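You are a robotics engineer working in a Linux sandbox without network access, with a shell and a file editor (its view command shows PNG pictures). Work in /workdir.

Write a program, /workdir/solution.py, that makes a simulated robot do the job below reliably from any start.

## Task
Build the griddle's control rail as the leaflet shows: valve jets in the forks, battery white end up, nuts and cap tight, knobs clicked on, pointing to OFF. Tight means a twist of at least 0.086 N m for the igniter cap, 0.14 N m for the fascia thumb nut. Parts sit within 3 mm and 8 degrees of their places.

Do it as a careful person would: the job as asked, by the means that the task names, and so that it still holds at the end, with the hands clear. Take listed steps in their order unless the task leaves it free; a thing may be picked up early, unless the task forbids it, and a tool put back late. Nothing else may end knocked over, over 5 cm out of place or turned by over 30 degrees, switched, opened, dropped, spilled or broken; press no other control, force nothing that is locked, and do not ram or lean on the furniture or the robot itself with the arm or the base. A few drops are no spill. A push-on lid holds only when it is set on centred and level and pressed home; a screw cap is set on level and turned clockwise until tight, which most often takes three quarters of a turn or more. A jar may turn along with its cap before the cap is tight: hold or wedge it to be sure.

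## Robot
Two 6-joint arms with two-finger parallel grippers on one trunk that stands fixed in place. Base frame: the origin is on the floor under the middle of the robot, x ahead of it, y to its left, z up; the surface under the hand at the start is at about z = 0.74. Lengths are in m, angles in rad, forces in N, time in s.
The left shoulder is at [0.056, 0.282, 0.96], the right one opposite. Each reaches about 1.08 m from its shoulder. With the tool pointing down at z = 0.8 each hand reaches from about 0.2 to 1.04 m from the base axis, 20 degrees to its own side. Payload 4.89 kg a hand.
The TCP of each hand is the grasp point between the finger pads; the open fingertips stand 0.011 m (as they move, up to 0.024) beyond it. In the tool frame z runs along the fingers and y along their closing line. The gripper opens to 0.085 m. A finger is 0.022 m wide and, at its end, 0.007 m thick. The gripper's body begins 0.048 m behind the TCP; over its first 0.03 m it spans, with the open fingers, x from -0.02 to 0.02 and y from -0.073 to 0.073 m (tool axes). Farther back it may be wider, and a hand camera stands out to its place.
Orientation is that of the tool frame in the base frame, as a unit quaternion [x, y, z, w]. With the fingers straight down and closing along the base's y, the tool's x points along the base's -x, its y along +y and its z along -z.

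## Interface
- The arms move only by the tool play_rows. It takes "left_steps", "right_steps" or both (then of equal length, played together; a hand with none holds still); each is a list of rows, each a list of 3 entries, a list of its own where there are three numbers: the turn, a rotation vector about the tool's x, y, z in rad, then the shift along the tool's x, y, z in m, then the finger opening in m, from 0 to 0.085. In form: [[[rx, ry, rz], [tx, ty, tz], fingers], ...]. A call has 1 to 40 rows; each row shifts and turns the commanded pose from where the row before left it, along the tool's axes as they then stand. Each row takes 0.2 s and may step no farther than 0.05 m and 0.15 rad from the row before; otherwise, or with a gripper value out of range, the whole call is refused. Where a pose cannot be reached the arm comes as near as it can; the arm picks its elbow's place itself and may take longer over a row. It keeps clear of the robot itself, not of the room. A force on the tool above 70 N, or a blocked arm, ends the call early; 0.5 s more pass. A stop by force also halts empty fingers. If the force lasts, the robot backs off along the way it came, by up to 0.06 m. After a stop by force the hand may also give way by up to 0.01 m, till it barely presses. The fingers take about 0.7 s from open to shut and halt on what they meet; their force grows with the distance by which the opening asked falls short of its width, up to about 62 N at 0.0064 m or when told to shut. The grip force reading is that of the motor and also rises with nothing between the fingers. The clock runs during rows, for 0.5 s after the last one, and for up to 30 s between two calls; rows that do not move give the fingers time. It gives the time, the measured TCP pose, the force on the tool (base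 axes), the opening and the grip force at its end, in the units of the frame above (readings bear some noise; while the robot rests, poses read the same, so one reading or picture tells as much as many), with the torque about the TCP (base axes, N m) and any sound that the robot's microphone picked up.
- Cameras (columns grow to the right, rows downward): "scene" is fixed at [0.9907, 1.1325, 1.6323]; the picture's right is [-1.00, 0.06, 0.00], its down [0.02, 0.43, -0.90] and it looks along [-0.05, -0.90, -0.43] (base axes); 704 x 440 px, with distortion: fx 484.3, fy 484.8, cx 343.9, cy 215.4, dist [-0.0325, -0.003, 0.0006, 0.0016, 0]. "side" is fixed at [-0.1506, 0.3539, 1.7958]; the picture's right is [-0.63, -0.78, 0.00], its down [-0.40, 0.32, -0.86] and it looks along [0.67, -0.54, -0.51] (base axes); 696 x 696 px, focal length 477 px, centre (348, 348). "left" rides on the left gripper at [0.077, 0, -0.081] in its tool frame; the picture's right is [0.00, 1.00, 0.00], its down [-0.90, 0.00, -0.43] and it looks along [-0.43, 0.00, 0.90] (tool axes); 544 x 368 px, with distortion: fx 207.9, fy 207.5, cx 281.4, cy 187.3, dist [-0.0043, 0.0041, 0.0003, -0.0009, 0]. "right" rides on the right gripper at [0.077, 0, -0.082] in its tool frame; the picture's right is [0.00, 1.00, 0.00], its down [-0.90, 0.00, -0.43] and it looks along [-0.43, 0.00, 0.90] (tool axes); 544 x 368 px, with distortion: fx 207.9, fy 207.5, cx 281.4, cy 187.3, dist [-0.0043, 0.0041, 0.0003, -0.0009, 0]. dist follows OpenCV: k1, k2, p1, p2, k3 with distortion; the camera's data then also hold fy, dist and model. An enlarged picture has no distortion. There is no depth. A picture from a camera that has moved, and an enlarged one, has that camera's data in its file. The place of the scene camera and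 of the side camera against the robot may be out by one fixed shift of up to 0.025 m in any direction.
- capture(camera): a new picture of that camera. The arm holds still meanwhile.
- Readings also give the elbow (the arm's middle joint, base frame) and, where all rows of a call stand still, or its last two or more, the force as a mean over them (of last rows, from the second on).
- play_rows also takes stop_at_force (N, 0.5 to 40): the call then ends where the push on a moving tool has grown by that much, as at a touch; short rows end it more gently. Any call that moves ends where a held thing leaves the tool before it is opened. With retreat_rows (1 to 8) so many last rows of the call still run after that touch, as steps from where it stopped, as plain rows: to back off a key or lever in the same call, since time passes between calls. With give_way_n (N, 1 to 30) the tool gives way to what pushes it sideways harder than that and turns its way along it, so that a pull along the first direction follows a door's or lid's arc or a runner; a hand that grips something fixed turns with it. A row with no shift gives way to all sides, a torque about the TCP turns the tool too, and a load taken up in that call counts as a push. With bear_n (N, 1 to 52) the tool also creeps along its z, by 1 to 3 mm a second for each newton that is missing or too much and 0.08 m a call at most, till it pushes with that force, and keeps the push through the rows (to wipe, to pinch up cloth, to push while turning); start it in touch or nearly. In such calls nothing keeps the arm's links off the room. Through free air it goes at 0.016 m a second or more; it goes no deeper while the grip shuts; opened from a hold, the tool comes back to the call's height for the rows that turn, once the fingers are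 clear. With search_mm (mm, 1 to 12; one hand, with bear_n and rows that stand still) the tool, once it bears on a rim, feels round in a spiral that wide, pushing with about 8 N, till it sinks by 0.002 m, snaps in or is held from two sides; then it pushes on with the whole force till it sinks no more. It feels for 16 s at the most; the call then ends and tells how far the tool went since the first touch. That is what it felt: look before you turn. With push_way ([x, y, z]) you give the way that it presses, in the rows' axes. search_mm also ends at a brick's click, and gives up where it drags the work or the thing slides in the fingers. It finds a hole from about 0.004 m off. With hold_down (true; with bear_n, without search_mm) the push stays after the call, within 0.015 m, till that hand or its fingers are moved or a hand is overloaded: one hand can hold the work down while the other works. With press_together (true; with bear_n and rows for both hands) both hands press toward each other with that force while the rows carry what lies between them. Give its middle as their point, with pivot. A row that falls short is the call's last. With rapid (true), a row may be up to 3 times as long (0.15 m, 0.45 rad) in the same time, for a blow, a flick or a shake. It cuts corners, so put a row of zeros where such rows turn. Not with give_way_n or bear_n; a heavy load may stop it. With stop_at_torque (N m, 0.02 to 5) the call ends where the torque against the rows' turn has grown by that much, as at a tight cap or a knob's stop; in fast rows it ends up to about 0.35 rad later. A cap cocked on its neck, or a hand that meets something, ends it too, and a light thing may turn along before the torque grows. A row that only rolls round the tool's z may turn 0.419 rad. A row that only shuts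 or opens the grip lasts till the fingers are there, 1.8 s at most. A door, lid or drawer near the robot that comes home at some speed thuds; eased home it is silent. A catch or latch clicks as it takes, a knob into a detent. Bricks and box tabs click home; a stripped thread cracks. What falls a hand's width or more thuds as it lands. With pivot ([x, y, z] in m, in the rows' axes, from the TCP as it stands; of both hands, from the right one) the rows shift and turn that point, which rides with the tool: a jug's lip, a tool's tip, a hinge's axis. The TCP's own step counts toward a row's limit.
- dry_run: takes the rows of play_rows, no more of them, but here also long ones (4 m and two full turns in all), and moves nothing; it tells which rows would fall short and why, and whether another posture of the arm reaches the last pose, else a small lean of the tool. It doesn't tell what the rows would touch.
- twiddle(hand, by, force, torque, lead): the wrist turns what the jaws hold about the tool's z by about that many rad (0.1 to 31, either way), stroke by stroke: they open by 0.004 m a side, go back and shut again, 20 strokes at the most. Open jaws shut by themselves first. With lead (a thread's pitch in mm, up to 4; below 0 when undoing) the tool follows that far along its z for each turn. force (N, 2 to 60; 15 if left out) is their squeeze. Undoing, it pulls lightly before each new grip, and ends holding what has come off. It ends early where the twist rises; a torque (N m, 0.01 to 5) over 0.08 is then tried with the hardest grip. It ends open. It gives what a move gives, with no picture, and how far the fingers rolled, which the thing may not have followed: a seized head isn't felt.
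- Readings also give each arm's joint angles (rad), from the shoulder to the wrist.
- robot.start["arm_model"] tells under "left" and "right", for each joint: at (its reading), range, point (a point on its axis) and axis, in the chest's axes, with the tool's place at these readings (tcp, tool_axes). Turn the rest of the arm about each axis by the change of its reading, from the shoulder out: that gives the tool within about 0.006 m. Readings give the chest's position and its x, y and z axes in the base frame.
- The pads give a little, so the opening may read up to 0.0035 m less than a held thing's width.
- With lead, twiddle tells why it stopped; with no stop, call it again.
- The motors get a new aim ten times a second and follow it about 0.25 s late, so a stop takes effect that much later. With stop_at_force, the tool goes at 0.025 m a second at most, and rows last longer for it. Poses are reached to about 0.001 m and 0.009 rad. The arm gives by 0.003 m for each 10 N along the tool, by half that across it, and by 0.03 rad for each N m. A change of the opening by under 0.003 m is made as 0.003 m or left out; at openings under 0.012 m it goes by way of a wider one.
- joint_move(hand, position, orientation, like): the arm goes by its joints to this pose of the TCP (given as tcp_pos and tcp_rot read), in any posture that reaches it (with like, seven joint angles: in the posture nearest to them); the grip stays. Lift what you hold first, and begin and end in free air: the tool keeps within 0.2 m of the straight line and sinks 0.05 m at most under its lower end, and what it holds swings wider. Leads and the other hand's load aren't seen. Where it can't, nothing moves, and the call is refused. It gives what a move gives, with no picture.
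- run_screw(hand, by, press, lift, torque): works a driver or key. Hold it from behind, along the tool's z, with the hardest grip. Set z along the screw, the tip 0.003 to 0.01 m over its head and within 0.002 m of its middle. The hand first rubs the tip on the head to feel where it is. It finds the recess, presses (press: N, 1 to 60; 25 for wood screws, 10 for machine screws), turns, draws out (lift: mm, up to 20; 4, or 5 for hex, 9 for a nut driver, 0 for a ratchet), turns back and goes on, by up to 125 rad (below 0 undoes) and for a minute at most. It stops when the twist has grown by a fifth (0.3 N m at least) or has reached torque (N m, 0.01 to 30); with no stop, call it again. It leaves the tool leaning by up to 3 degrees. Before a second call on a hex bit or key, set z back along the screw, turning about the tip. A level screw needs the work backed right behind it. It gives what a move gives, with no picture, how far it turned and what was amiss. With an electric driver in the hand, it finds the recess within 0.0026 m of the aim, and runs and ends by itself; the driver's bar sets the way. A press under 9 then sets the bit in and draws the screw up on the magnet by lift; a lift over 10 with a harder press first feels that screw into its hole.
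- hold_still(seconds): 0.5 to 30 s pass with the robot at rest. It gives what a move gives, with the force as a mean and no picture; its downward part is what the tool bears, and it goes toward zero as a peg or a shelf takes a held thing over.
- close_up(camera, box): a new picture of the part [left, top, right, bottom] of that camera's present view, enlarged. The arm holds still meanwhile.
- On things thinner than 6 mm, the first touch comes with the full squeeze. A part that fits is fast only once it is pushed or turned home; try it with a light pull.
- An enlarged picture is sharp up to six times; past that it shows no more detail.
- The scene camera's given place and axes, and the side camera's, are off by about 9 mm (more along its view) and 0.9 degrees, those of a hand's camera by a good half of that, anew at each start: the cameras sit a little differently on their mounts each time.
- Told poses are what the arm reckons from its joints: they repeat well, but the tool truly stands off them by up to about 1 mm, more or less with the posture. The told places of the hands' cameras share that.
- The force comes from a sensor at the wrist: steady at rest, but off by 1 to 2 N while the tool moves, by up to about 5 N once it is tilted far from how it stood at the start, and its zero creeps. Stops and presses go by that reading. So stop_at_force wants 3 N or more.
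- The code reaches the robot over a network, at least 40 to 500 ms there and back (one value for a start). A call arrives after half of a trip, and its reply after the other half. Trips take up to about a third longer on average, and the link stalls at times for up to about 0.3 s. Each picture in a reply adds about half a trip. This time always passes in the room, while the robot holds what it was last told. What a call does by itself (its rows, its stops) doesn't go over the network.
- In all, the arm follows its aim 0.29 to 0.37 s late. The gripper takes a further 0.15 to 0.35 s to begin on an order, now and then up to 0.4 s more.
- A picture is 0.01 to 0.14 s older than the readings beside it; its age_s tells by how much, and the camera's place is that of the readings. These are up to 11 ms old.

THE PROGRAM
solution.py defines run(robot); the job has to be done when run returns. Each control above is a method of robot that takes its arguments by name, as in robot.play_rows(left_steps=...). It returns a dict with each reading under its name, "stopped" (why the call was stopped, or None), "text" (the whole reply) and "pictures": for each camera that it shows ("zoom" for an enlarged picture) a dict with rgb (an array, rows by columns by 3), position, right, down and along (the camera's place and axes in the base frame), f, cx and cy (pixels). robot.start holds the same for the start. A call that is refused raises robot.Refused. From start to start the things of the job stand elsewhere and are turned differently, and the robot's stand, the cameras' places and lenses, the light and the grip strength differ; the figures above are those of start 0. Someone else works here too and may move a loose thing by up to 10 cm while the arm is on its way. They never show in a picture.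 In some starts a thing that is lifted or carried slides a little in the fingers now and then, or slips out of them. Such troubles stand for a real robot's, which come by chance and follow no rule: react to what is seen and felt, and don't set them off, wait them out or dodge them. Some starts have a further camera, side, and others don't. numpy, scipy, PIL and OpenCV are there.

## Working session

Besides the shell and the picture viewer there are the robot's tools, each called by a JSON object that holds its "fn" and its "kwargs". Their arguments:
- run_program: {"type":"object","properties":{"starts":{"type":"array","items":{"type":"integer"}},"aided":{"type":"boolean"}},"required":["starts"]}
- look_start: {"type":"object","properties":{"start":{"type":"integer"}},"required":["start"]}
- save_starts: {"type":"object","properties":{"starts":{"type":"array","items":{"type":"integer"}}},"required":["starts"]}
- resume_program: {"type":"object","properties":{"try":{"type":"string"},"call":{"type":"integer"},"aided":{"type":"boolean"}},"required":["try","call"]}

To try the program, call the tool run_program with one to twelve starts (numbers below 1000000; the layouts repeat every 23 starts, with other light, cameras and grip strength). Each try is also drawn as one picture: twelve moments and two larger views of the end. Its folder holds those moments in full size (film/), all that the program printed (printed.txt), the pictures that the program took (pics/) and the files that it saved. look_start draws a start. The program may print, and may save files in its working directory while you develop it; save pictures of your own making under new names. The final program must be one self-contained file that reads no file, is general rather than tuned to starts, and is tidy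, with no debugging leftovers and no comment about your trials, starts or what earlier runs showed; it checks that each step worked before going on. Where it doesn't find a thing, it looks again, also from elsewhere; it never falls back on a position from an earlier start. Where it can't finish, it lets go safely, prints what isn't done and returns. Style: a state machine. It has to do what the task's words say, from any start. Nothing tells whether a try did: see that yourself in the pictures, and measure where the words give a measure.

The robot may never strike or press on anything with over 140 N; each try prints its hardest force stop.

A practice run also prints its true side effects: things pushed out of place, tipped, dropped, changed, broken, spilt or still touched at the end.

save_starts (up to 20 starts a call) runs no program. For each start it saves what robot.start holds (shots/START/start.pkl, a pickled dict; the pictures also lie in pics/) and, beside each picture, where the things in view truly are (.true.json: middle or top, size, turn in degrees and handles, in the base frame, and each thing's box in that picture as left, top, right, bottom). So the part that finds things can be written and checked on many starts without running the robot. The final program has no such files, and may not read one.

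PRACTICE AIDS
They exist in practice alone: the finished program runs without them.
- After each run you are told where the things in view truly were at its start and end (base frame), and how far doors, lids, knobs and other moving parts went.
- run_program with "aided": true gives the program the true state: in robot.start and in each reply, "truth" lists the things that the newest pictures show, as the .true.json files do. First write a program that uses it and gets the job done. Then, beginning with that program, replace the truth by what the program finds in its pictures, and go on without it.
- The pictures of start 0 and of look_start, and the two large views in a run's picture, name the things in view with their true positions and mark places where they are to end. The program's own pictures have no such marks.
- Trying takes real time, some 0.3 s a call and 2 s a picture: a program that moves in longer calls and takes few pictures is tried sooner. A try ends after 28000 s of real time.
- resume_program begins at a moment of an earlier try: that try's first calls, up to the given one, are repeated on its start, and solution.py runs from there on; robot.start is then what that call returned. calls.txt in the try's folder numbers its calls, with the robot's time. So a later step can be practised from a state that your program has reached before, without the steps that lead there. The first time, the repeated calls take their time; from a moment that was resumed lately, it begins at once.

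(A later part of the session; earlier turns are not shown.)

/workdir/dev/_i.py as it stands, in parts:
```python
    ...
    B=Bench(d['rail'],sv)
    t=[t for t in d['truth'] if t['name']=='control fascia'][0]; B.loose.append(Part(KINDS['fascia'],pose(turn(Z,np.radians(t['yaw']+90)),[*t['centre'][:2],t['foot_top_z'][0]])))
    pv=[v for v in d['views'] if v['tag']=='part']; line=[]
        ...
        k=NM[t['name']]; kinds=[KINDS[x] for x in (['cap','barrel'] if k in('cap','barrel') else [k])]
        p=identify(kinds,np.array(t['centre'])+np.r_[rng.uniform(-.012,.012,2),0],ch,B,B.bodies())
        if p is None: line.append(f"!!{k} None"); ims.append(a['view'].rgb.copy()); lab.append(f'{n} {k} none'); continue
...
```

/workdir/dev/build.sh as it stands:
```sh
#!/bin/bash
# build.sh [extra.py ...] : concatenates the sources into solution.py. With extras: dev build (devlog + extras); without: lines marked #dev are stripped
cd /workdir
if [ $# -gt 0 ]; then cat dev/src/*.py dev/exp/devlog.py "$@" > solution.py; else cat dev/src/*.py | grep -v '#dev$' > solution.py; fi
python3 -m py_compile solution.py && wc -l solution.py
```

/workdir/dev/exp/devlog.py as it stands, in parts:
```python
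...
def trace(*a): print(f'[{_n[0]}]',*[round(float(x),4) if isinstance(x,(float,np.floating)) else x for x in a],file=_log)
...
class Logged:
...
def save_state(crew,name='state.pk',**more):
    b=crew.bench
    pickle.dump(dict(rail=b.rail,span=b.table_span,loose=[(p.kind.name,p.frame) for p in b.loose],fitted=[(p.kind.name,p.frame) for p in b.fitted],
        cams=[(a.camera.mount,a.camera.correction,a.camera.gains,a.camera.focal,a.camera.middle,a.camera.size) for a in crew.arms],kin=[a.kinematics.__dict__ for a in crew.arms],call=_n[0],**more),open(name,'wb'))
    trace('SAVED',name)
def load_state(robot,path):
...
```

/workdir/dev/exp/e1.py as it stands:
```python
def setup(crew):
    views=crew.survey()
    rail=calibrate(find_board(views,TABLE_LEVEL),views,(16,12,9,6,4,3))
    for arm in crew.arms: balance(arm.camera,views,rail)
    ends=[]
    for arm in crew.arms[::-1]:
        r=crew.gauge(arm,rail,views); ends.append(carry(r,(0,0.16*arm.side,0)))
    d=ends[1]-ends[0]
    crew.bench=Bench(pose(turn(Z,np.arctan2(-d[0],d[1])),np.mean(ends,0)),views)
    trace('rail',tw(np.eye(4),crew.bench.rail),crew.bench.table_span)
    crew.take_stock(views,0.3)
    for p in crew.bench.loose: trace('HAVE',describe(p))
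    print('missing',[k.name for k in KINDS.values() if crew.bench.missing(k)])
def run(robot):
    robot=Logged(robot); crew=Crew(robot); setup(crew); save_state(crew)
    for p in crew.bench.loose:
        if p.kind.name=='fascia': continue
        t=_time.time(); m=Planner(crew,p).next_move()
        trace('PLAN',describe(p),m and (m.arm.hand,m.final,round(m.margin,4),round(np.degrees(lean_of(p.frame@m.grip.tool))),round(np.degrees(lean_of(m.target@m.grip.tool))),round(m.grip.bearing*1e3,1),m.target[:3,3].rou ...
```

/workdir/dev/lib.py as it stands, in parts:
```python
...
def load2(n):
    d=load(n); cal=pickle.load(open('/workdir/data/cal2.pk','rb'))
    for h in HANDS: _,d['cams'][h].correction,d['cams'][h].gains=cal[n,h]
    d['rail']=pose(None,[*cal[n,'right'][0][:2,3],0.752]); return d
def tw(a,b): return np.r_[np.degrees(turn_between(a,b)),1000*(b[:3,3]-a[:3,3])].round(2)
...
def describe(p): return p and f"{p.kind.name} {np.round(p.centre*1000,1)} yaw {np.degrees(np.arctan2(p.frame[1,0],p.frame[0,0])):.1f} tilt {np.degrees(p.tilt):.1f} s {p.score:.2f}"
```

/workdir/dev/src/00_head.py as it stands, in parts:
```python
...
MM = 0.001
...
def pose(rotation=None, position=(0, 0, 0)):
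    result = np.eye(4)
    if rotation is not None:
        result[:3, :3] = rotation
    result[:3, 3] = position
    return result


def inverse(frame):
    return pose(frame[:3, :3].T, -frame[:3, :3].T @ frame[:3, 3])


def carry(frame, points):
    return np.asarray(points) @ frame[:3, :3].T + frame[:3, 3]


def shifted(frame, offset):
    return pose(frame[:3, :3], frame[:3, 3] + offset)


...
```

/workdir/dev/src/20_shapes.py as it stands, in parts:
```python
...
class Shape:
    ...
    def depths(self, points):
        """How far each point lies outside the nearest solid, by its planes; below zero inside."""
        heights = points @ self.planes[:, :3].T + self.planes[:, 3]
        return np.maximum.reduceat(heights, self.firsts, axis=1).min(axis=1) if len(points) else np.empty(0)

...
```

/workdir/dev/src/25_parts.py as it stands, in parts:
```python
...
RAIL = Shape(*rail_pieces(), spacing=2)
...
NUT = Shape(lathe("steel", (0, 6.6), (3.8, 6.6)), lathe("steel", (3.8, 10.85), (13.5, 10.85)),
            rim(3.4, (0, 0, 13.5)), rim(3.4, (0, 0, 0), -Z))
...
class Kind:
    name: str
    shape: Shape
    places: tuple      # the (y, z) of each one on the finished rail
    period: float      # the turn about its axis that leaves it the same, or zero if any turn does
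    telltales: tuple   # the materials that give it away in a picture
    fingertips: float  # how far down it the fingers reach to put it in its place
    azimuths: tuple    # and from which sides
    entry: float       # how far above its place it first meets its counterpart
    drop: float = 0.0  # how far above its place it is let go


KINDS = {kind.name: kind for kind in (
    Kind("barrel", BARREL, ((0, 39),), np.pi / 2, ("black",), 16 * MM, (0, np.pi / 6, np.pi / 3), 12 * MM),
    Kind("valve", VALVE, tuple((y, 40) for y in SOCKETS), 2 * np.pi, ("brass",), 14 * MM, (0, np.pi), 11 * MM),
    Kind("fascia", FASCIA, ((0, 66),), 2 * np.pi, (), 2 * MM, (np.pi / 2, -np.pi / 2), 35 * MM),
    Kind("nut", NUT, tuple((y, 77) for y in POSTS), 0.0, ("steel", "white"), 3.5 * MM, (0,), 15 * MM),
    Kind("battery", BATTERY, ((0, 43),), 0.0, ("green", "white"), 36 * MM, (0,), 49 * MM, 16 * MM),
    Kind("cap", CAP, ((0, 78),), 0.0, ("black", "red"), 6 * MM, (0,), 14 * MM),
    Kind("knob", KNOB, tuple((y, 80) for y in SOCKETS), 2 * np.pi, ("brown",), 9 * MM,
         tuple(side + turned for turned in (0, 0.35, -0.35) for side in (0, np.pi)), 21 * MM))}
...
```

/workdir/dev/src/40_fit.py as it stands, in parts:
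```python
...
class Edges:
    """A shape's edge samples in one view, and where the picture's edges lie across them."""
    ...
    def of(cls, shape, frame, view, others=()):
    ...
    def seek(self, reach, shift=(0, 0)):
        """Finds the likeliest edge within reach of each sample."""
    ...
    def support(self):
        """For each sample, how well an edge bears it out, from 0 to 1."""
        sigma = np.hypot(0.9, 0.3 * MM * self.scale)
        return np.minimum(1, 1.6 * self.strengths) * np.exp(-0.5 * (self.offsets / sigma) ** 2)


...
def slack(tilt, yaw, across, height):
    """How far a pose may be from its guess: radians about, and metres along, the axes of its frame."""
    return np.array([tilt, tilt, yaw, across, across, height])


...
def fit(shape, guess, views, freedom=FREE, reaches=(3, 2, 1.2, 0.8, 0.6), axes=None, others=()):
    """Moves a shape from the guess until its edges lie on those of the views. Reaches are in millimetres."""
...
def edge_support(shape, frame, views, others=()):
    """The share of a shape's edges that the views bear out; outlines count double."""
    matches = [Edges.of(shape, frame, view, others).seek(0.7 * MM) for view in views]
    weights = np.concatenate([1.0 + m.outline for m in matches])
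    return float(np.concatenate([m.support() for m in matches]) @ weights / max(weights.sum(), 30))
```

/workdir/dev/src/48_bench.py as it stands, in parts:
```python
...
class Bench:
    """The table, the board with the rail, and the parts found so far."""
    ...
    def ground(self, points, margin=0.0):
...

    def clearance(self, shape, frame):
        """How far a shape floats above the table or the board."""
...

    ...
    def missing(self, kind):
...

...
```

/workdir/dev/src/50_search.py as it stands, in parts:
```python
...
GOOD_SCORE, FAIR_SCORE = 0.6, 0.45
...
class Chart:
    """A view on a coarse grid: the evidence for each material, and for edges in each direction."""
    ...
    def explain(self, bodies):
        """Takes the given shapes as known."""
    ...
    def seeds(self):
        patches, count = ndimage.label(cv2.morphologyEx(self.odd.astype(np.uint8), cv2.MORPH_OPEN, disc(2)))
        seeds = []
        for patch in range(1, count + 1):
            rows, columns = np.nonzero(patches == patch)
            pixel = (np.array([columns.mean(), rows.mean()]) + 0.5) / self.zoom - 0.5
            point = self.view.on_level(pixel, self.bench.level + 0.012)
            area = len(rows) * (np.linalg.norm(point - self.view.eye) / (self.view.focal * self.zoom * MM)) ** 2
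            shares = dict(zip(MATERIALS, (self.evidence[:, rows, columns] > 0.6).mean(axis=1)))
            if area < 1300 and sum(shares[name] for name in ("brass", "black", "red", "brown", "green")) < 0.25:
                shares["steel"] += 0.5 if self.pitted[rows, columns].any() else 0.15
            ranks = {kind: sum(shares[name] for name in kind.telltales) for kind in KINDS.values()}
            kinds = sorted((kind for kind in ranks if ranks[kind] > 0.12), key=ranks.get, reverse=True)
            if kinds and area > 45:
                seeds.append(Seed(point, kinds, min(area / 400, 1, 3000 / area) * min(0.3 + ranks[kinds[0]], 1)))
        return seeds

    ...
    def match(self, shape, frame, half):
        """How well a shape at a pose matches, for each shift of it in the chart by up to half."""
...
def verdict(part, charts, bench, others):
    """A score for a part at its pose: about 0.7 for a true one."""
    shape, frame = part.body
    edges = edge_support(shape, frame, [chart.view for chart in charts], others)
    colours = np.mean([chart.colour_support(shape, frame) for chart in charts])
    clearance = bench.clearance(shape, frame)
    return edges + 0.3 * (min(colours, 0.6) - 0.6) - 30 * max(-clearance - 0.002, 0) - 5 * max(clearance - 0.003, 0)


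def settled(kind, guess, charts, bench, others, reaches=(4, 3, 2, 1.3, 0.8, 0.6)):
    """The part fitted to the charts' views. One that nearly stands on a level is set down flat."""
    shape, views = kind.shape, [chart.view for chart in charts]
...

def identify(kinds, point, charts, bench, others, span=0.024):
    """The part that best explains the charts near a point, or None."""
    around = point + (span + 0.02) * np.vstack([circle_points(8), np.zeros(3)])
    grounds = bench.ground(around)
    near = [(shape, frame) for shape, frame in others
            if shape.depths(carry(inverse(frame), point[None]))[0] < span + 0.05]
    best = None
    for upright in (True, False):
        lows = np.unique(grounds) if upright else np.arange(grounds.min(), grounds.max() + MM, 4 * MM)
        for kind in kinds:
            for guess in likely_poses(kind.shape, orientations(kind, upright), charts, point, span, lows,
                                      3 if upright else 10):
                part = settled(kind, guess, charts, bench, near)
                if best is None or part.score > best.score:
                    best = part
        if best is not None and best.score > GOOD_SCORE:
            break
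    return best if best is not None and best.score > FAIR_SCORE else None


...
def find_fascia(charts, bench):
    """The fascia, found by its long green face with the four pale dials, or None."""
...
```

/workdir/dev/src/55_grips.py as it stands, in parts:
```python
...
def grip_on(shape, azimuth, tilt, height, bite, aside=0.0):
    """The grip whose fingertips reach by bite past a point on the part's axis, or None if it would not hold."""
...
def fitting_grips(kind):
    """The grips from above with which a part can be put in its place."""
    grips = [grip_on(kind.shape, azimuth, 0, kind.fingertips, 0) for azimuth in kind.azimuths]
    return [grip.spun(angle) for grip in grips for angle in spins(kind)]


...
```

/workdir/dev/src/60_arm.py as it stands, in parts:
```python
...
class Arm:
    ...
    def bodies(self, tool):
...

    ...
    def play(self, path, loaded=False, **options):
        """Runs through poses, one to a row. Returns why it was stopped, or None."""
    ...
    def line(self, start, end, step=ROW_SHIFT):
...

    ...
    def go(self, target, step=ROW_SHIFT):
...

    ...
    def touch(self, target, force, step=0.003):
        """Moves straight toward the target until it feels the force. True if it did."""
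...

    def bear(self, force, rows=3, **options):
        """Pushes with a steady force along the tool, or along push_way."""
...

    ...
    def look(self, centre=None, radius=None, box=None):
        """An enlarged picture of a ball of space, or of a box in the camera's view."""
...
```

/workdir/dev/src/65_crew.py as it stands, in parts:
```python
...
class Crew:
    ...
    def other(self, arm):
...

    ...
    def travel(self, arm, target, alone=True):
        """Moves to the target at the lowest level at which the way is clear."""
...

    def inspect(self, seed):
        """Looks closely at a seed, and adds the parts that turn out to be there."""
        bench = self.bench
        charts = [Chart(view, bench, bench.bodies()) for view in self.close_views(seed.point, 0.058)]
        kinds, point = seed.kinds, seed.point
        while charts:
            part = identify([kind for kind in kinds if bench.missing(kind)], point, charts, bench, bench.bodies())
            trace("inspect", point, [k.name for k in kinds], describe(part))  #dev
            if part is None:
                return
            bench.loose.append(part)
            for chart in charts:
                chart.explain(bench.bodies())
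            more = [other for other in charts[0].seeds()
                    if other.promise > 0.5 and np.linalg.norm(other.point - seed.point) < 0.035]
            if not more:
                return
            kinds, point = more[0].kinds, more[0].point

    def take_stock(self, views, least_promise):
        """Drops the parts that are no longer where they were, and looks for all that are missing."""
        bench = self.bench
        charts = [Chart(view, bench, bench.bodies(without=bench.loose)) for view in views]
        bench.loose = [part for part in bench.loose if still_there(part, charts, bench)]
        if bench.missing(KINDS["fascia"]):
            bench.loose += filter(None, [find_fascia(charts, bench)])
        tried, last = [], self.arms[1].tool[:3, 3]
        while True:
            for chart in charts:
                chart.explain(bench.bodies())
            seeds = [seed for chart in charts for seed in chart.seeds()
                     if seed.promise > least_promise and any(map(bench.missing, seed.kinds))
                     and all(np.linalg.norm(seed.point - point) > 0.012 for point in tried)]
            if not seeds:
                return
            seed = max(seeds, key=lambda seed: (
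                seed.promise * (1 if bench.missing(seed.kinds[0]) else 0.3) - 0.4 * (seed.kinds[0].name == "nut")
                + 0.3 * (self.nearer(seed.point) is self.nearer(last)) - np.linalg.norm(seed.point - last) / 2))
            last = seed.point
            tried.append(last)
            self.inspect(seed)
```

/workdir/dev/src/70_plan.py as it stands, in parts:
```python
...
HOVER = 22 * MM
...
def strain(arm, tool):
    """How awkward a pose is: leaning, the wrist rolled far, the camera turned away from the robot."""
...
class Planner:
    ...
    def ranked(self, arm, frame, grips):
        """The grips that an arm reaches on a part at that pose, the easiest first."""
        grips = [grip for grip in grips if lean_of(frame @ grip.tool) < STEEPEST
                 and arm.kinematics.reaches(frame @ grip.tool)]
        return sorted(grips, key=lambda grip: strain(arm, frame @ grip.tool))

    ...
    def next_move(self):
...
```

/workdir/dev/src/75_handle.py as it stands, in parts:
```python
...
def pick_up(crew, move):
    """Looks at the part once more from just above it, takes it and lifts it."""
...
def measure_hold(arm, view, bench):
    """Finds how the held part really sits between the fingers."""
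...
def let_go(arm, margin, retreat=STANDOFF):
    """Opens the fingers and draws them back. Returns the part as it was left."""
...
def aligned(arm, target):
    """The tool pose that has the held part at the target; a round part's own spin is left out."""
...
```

```bash
cd /workdir
grep -v '^\[[0-9]*\]    [.*]' runs/009_start0/log.txt | cut -c1-190; ls runs/009_start16 2>/dev/null
```

```text
[26] gauge right [ 0.794  -0.0665  0.7519] 0.7592 [-0.0022 -0.0013  0.003 ]
[41] gauge left [ 0.793  -0.0652  0.7531] 0.7586 [-0.0012  0.003   0.0014]
[41] rail [  0.     0.    -0.03 793.96 -65.85 752.47] [(np.float64(-215.99999999999986), np.float64(200.0000000000005)), (np.float64(-663.9999999999998), np.float64(532.0000000000013))]
[46] inspect [ 0.7459 -0.5114  0.7645] ['knob'] knob [ 742.6 -506.1  753.5] yaw 178.2 tilt 0.0 s 0.79
[50] inspect [ 0.6733 -0.4632  0.7645] ['knob'] knob [ 668.6 -472.5  765.4] yaw -149.3 tilt 0.0 s 0.81
[54] inspect [ 0.6135 -0.172   0.7645] ['cap', 'barrel', 'knob'] cap [ 606.8 -165.1  754.2] yaw 0.9 tilt 0.0 s 0.88
[58] inspect [ 0.7724 -0.4507  0.7645] ['knob'] knob [ 771.2 -455.2  765.2] yaw -1.1 tilt 0.0 s 0.81
[58] inspect [ 0.7593 -0.4238  0.7645] ['nut'] none
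[62] inspect [ 0.89   -0.3578  0.7645] ['knob'] knob [ 892.6 -358.1  765.6] yaw -70.8 tilt 0.0 s 0.80
[67] inspect [0.6319 0.0145 0.7645] ['battery', 'nut', 'valve'] battery [635.3  16.8 766. ] yaw -8.2 tilt 0.0 s 0.85
[71] inspect [0.8454 0.2676 0.7645] ['valve'] valve [838.  267.5 783.4] yaw -175.3 tilt 0.0 s 0.81
[75] inspect [0.68   0.2778 0.7645] ['valve', 'battery'] valve [657.3 285.6 783.4] yaw 173.7 tilt 0.0 s 0.82
[79] inspect [0.6991 0.142  0.7645] ['barrel', 'cap'] barrel [698.  147.8 779.9] yaw 59.7 tilt 0.0 s 0.89
[83] inspect [0.9244 0.2754 0.7645] ['valve'] valve [933.1 296.9 783.5] yaw 48.2 tilt 0.0 s 0.87
[87] inspect [0.7561 0.2209 0.7645] ['valve'] valve [750.4 213.4 783.6] yaw 147.5 tilt 0.0 s 0.84
[91] inspect [0.7883 0.1717 0.7645] ['nut'] nut [781.4 154.7 765.9] yaw -114.8 tilt 95.1 s 0.53
[95] inspect [0.7507 0.2359 0.7645] ['nut'] none
[99] inspect [0.8476 0.3011 0.7645] ['nut'] none
[103] inspect [0.9231 0.3155 0.7645] ['nut'] none
[107] inspect [0.6814 0.3061 0.7645] ['nut'] none
[112] inspect [ 0.635  -0.2174  0.7645] ['nut', 'battery'] nut [ 629.6 -221.6  747.1] yaw -2.3 tilt 0.0 s 0.77
[112] HAVE fascia [924.  -66.4 757.2] yaw -0.1 tilt 0.2 s 0.92
[112] HAVE knob [ 742.6 -506.1  753.5] yaw 178.2 tilt 0.0 s 0.79
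[112] HAVE knob [ 668.6 -472.5  765.4] yaw -149.3 tilt 0.0 s 0.81
[112] HAVE cap [ 606.8 -165.1  754.2] yaw 0.9 tilt 0.0 s 0.88
[112] HAVE knob [ 771.2 -455.2  765.2] yaw -1.1 tilt 0.0 s 0.81
[112] HAVE knob [ 892.6 -358.1  765.6] yaw -70.8 tilt 0.0 s 0.80
[112] HAVE battery [635.3  16.8 766. ] yaw -8.2 tilt 0.0 s 0.85
[112] HAVE valve [838.  267.5 783.4] yaw -175.3 tilt 0.0 s 0.81
[112] HAVE valve [657.3 285.6 783.4] yaw 173.7 tilt 0.0 s 0.82
[112] HAVE barrel [698.  147.8 779.9] yaw 59.7 tilt 0.0 s 0.89
[112] HAVE valve [933.1 296.9 783.5] yaw 48.2 tilt 0.0 s 0.87
[112] HAVE valve [750.4 213.4 783.6] yaw 147.5 tilt 0.0 s 0.84
[112] HAVE nut [781.4 154.7 765.9] yaw -114.8 tilt 95.1 s 0.53
[112] HAVE nut [ 629.6 -221.6  747.1] yaw -2.3 tilt 0.0 s 0.77
[112] SAVED state.pk
[112] PLAN knob [ 742.6 -506.1  753.5] yaw 178.2 tilt 0.0 s 0.79 None 0.5
[112] PLAN knob [ 668.6 -472.5  765.4] yaw -149.3 tilt 0.0 s 0.81 ('right', True, 0.004, 0, 0, np.float64(12.8), array([0.794, 0.079, 0.832])) 0.0
[112] PLAN cap [ 606.8 -165.1  754.2] yaw 0.9 tilt 0.0 s 0.88 ('right', True, 0.004, 0, 0, np.float64(14.8), array([ 0.794, -0.066,  0.83 ])) 0.0
[112] PLAN knob [ 771.2 -455.2  765.2] yaw -1.1 tilt 0.0 s 0.81 ('right', True, 0.004, 0, 0, np.float64(12.8), array([0.794, 0.079, 0.832])) 0.0
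[112] PLAN knob [ 892.6 -358.1  765.6] yaw -70.8 tilt 0.0 s 0.80 ('right', True, 0.004, 0, 0, np.float64(11.7), array([0.794, 0.079, 0.832])) 0.0
[112] PLAN battery [635.3  16.8 766. ] yaw -8.2 tilt 0.0 s 0.85 ('right', True, 0.004, 0, 0, np.float64(10.5), array([ 0.794, -0.066,  0.795])) 0.0
[112] PLAN valve [838.  267.5 783.4] yaw -175.3 tilt 0.0 s 0.81 ('left', True, 0.0025, 0, 0, np.float64(24.7), array([0.794, 0.014, 0.792])) 0.0
[112] PLAN valve [657.3 285.6 783.4] yaw 173.7 tilt 0.0 s 0.82 ('left', True, 0.004, 0, 0, np.float64(24.7), array([0.794, 0.014, 0.792])) 0.0
[112] PLAN barrel [698.  147.8 779.9] yaw 59.7 tilt 0.0 s 0.89 ('left', True, 0.004, 0, 0, np.float64(15.2), array([ 0.794, -0.066,  0.791])) 0.0
[112] PLAN valve [933.1 296.9 783.5] yaw 48.2 tilt 0.0 s 0.87 ('left', True, 0.004, 0, 0, np.float64(24.7), array([0.794, 0.014, 0.792])) 0.0
[112] PLAN valve [750.4 213.4 783.6] yaw 147.5 tilt 0.0 s 0.84 ('left', True, 0.004, 0, 0, np.float64(24.7), array([0.794, 0.014, 0.792])) 0.0
[112] PLAN nut [781.4 154.7 765.9] yaw -114.8 tilt 95.1 s 0.53 None 12.7
[112] PLAN nut [ 629.6 -221.6  747.1] yaw -2.3 tilt 0.0 s 0.77 ('left', True, 0.004, 0, 0, np.float64(9.1), array([0.794, 0.129, 0.829])) 0.1
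log.txt
pics
printed.txt
solution.py
state.pk
```

```bash
cd /workdir/dev && cat > _j.py <<'E'
from lib import *
for n in (0,3,11,14,17,19):
    d=load2(n); sv=[v['view'] for v in d['views'] if v['tag']=='survey']; B=Bench(d['rail'],sv)
    ch=[Chart(v,B,B.bodies()) for v in sv]; B.loose.append(find_fascia(ch,B)); T=[np.array(t['centre']) for t in d['truth'] if 'nut' in t['name']]
    good=[];bad=[];t0=time.time()
    for c in ch:
        c.explain(B.bodies())
        for s in c.seeds():
            if s.kinds[0].name!='nut': continue
            f=pose(None,[*s.point[:2],B.ground(s.point)]); m=c.match(NUT,f,8).max()
            (good if min(np.linalg.norm((s.point-t)[:2]) for t in T)<.016 else bad).append((round(float(m),2),round(float(s.promise),1)))
    print(n,good,sorted(bad)[::-1][:6],len(bad))
E
python3 _j.py
```

```text
0 [(0.32, 1.0), (0.35, 0.8), (0.52, 1.0)] [(0.08, 0.1), (0.08, 0.1), (0.06, 0.1), (0.05, 0.1), (0.04, 0.8), (0.03, 0.2)] 12
3 [(0.08, 0.4), (0.08, 0.2), (0.34, 0.8)] [(0.14, 0.7), (0.1, 0.2), (0.1, 0.1), (0.09, 0.1), (0.08, 0.1), (0.08, 0.1)] 17
11 [(0.28, 0.9), (0.49, 0.3), (0.36, 0.8), (0.22, 0.4)] [(0.19, 0.8), (0.13, 0.2), (0.11, 0.9), (0.09, 0.8), (0.07, 0.1), (0.06, 0.1)] 20
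14 [(0.16, 0.4), (0.45, 0.4), (0.19, 0.6), (0.18, 0.8)] [(0.15, 0.5), (0.13, 0.1), (0.12, 0.2), (0.1, 0.4), (0.09, 0.8), (0.08, 0.3)] 19
17 [(0.29, 0.8)] [(0.08, 0.1), (0.05, 0.1), (0.04, 0.3), (0.04, 0.1), (0.02, 0.8), (0.0, 0.1)] 11
19 [(0.61, 1.0), (0.37, 0.8), (0.39, 0.9), (0.13, 0.8)] [(0.33, 1.0), (0.13, 0.3), (0.06, 0.5), (0.04, 0.2), (0.04, 0.1), (0.03, 0.1)] 12
```

```bash
cd /workdir/dev && python3 - <<'E'
p='/workdir/dev/src/50_search.py'; s=open(p).read()
old=s[s.index('            if area < 1300 and sum('):s.index('            ranks = {kind')]
s=s.replace(old,'''            if area < 1300 and sum(shares[name] for name in ("brass", "black", "red", "brown", "green")) < 0.25:
                standing = pose(None, (point[0], point[1], self.bench.ground(point)))
                shares["steel"] += 2.5 * max(self.match(NUT, standing, 8).max(), 0.05)
''')
s=s.replace("min(0.3 + ranks[kinds[0]], 1)","min(0.1 + ranks[kinds[0]], 1)")
s=s.replace('''    clearance = bench.clearance(shape, frame)
    return edges + 0.3 * (min(colours, 0.6) - 0.6) - 30 * max(-clearance - 0.002, 0) - 5 * max(clearance - 0.003, 0)
''','''    clearance = bench.clearance(shape, frame)
    points = carry(frame, shape.face_points[::5])
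    overlap = -min([clearance] + [other.depths(carry(inverse(place), points)).min() for other, place in others
                                  if np.linalg.norm(carry(place, other.centre) - part.centre) < other.radius + shape.radius])
    return edges + 0.3 * (min(colours, 0.6) - 0.6) - 40 * max(overlap - 0.002, 0) - 5 * max(clearance - 0.003, 0)
''')
s=s.replace('''    return best if best is not None and best.score > FAIR_SCORE else None''','''    return best if best is not None and best.score > least_score else None''')
s=s.replace("def identify(kinds, point, charts, bench, others, span=0.024):","def identify(kinds, point, charts, bench, others, least_score, span=0.024):")
open(p,'w').write(s)
p='/workdir/dev/src/65_crew.py'; s=open(p).read()
s=s.replace("def inspect(self, seed):","def inspect(self, seed, least_score):")
s=s.replace("""            part = identify([kind for kind in kinds if bench.missing(kind)], point, charts, bench, bench.bodies())
""","""            part = identify(list(filter(bench.missing, kinds)), point, charts, bench, bench.bodies(), least_score)
""")
s=s.replace("def take_stock(self, views, least_promise):","def take_stock(self, views, thorough):")
s=s.replace("seed.promise > least_promise and","seed.promise > (0.1 if thorough else 0.35) and")
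s=s.replace("self.inspect(seed)","self.inspect(seed, FAIR_SCORE if thorough else GOOD_SCORE)")
s=s.replace(""" - 0.4 * (seed.kinds[0].name == "nut")
""","\n")
open(p,'w').write(s)
p='/workdir/dev/src/25_parts.py'; s=open(p).read()
s=s.replace("    fingertips: float  # how far down it the fingers reach to put it in its place","    fingertips: tuple  # how far down it the fingers may reach to put it in its place")
s=s.replace("16 * MM, (0, np.pi / 6","(16,), (0, np.pi / 6").replace("14 * MM, (0, np.pi)","(14,), (0, np.pi)").replace("(), 2 * MM,","(), (2,),").replace("3.5 * MM, (0,)","(3.5,), (0,)").replace("36 * MM, (0,)","(36,), (0,)").replace('"red"), 6 * MM,','"red"), (6, 13.7),').replace('("brown",), 9 * MM','("brown",), (9, 13.7)')
open(p,'w').write(s)
p='/workdir/dev/src/55_grips.py'; s=open(p).read()
s=s.replace("grips = [grip_on(kind.shape, azimuth, 0, kind.fingertips, 0) for azimuth in kind.azimuths]","grips = [grip_on(kind.shape, azimuth, 0, height * MM, 0) for height in kind.fingertips for azimuth in kind.azimuths]")
open(p,'w').write(s)
p='/workdir/dev/src/70_plan.py'; s=open(p).read()
s=s.replace("key=lambda grip: strain(arm, frame @ grip.tool))","key=lambda grip: strain(arm, frame @ grip.tool) - 100 * grip.bearing)")
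open(p,'w').write(s)
E
sed -i 's/ch,B,B.bodies())$/ch,B,B.bodies(),0.45)/' _i.py; sed -i 's/take_stock(views,0.3)/take_stock(views,False)/' exp/e1.py
python3 _h.py 0 3 11 14 17 19 | grep -E "false|nut \[|\[\]" | sed -E 's/\(\[[-0-9., ]+\], 0\.([0-2][0-9]?|3[0-4]?), .[a-z]+.\),? ?//g' | cut -c1-200; python3 _i.py 3 14
cat > exp/e2.py <<'E'
def present(crew,move):
    arm,bench,kind=move.arm,crew.bench,move.part.kind
    crew.travel(arm,shifted(move.target@inverse(arm.held.frame),(kind.entry+HOVER)*Z))
    c=carry(arm.tool,arm.held.centre); view=arm.look((c+move.target[:3,3])/2+0.01*Z,0.055)
    measure_hold(arm,view,bench)
    others=[p.body for p in bench.fitted]+[(kind.shape,view.tool@arm.held.frame)]
    anchor=pose(None,move.target[:3,3])
    rail=fit(RAIL,bench.rail,[view],slack(1e-5,1e-5,0.003,1e-5),(3,2,1.3,.8,.6),others=others)
    trace('seat',tw(bench.rail,rail),edge_support(RAIL,rail,[view],others))
    cv2.imwrite(f'present_{_n[0]}.png',overlay(view,[(RAIL,rail,others),(kind.shape,view.tool@arm.held.frame,())])[...,::-1])
    return shifted(move.target,rail[:3,3]-bench.rail[:3,3])
def overlay(view,items):
    im=view.rgb.copy()
    for shape,frame,others in items:
        e=Edges.of(shape,frame,view,others).seek(0.7*MM)
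        for p,s in zip(e.pixels,e.support()): cv2.circle(im,tuple(np.round(p*16).astype(int)),16,(0,255,0) if s>0.5 else (255,0,255),-1,cv2.LINE_AA,4)
    return im
def height(arm,seat): return round(1000*((arm.tool@arm.held.frame)[2,3]-seat[2,3]),2)
def run(robot):
    robot=Logged(robot); crew,_=load_state(robot,'/workdir/runs/009_start0/state.pk'); bench=crew.bench
    bench.loose=[p for p in bench.loose if p.score==0 and not(p.kind.name=='nut' and p.tilt>1)]
    for name in ('barrel','valve','valve'):
        part=[p for p in bench.loose if p.kind.name==name][0]
        move=Planner(crew,part).next_move(); arm=move.arm
        trace('MOVE',describe(part),arm.hand,move.final,move.target[:3,3])
        pick_up(crew,move); seat=present(crew,move)
        tool=aligned(arm,seat); arm.go(shifted(tool,(part.kind.entry+0.003)*Z))
        arm.touch(shifted(tool,-0.004*Z),4,step=0.001); trace('touch',height(arm,seat))
        for f in (5,10,20,35,3):
            arm.bear(f,rows=10); trace('bear',f,height(arm,seat))
        arm.play(arm.line(arm.aim,shifted(arm.aim,0.003*Z),0.0005),stop_at_force=8); trace('pull',height(arm,seat))
        arm.bear(10,rows=10); trace('bear',height(arm,seat))
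        p=let_go(arm,0.003); p.frame=seat; bench.fitted.append(p)
        view=arm.look(p.centre,0.05); f=fit(p.kind.shape,seat,[view],slack(.02,.05,.002,.002),others=bench.bodies([p])); trace('after',tw(seat,f),edge_support(p.kind.shape,f,[view],bench.bodies([p])))
        trace('truth',[(t['name'],t['centre'],t.get('yaw'),t.get('tilt'),t.get('foot_top_z')) for t in robot.truth if name in t['name'] or 'rail' in t['name']])
    save_state(crew)
E
./build.sh dev/exp/e2.py
```

```text
   nut [(4, 1.0, 'nut/bat'), (6, 1.0, 'nut/bat/kno')]
   nut [(3, 1.0, 'nut')]
   false []
   nut [(2, 0.35, 'nut/bat/bar/cap'), (8, 0.22, 'nut/bat')]
   nut [(4, 0.99, 'nut')]
   false []
   nut [(11, 0.86, 'nut'), (11, 0.66, 'nut'), (23, 0.45, 'nut'), (9, 0.3, 'nut/bat')]
   nut [(2, 1.0, 'nut')]
   false [([-0.08, 0.23], 0.59, 'nut'), ([-0.0, 0.24], 0.35, 'nut'), ]
   nut [(5, 0.57, 'nut/bat/kno'), (21, 0.54, 'bat'), (4, 0.44, 'nut/bat')]
   nut [(4, 0.55, 'nut'), (5, 0.22, 'nut')]
   false []
   nut [(17, 0.26, 'bat')]
   nut [(3, 0.85, 'nut')]
   false [([0.18, -0.6], 0.56, 'val'), ([0.18, -0.5], 0.38, 'val'), ]
   nut [(4, 1.0, 'nut/bat'), (6, 0.86, 'nut/bat')]
   nut [(3, 1.0, 'nut'), (7, 0.43, 'nut')]
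   false [([0.18, -0.5], 1.0, 'val'), ]
3 val 0.79 | val 0.81 | val 0.85 | val78 0.74 3s | bar 0.79 | nut53 0.65 | bat 0.87 | kno 0.77 | kno 0.77 | kno 0.79 | kno 0.78 | cap180 0.87 2s | nut 0.76
14 val 0.78 | val 0.76 | val 0.74 | val 0.77 | bar 0.77 | bat 0.83 | kno109 0.70 3s | kno 0.65 | kno 0.72 | kno 0.75 | cap90 0.78 | nut90 0.72 | nut 0.67
1915 solution.py
```

{"fn": "resume_program", "kwargs": {"try": "runs/009_start0", "call": 112, "aided": true}}

```text
start 0: the program crashed; ended at 279 s after 43 calls; force stops 0; side effects: none; picture: runs/010_start0/film.png
truly, at the start (base frame, m): gas valve middle [0.934, 0.297, 0.783], turned -42.0 degrees; gas valve middle [0.751, 0.214, 0.783], turned 58.0 degrees; gas valve middle [0.658, 0.285, 0.783], turned 84.0 degrees; gas valve middle [0.839, 0.268, 0.783], turned 95.0 degrees; igniter barrel middle [0.699, 0.148, 0.778], turned -30.0 degrees; igniter battery middle [0.636, 0.017, 0.765], turned -115.0 degrees; control fascia middle [0.925, -0.065, 0.757], turned -90.0 degrees; burner knob middle [0.744, -0.505, 0.753], turned 88.0 degrees; burner knob middle [0.67, -0.471, 0.765], turned 120.0 degrees; burner knob middle [0.894, -0.357, 0.765], turned -160.0 degrees; burner knob middle [0.772, -0.454, 0.765], turned -91.0 degrees; igniter cap middle [0.608, -0.164, 0.754], turned -98.0 degrees; fascia thumb nut middle [0.631, -0.22, 0.747], turned 64.0 degrees; fascia thumb nut middle [0.67, -0.247, 0.759], turned -84.0 degrees; gas rail middle [0.795, -0.052, 0.798], turned -90.0 degrees
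truly, at the end (base frame, m): gas valve middle [0.934, 0.297, 0.783], turned -42.0 degrees; gas valve middle [0.751, 0.214, 0.783], turned 58.0 degrees; gas valve middle [0.658, 0.285, 0.783], turned 84.0 degrees; gas valve middle [0.81, 0.015, 0.823], turned -90.0 degrees; igniter barrel middle [0.795, -0.066, 0.818], turned -90.0 degrees; igniter battery middle [0.636, 0.017, 0.765], turned -115.0 degrees; control fascia middle [0.925, -0.065, 0.757], turned -90.0 degrees; burner knob middle [0.744, -0.505, 0.753], turned 88.0 degrees; burner knob middle [0.67, -0.471, 0.765], turned 120.0 degrees; burner knob middle [0.894, -0.357, 0.765], turned -160.0 degrees; burner knob middle [0.772, -0.454, 0.765], turned -91.0 degrees; igniter cap middle [0.608, -0.164, 0.754], turned -98.0 degrees; fascia thumb nut middle [0.631, -0.22, 0.747], turned 64.0 degrees; fascia thumb nut middle [0.67, -0.247, 0.759], turned -84.0 degrees; gas rail middle [0.795, -0.052, 0.798], turned -90.0 degrees; griddle board middle [0.81, -0.065, 0.753], turned -90.0 degrees
Traceback (most recent call last):
  File "solution.py", line 1912, in run
    p=let_go(arm,0.003); p.frame=seat; bench.fitted.append(p)
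  File "solution.py", line 1812, in let_go
    arm.go(backed(arm.aim, retreat), step=0.025)
    ~~~~~~^^^^^^^^^^^^^^^^^^^^^^^^^^^^^^^^^^^^^^
  File "solution.py", line 1420, in go
    self.follow(self.line(self.aim, target, step))
    ~~~~~~~~~~~^^^^^^^^^^^^^^^^^^^^^^^^^^^^^^^^^^^
  File "solution.py", line 1417, in follow
    raise Setback(f"the {self.hand} arm fell short of its aim")
<run_path>.Setback: the left arm fell short of its aim
```

```bash
cd /workdir; ls; ls runs; ls runs/010_start0
```

```text
__pycache__
data
dev
pics
runs
shots
solution.py
start0
003_start0
004_start0
005_start0
006_start0
007_start0
007_start14
007_start3
008_start0
008_start11
008_start14
008_start17
008_start19
008_start3
009_start0
009_start16
010_start0
calls.txt
film
film.png
log.txt
pics
present_123.png
present_144.png
printed.txt
solution.py
```

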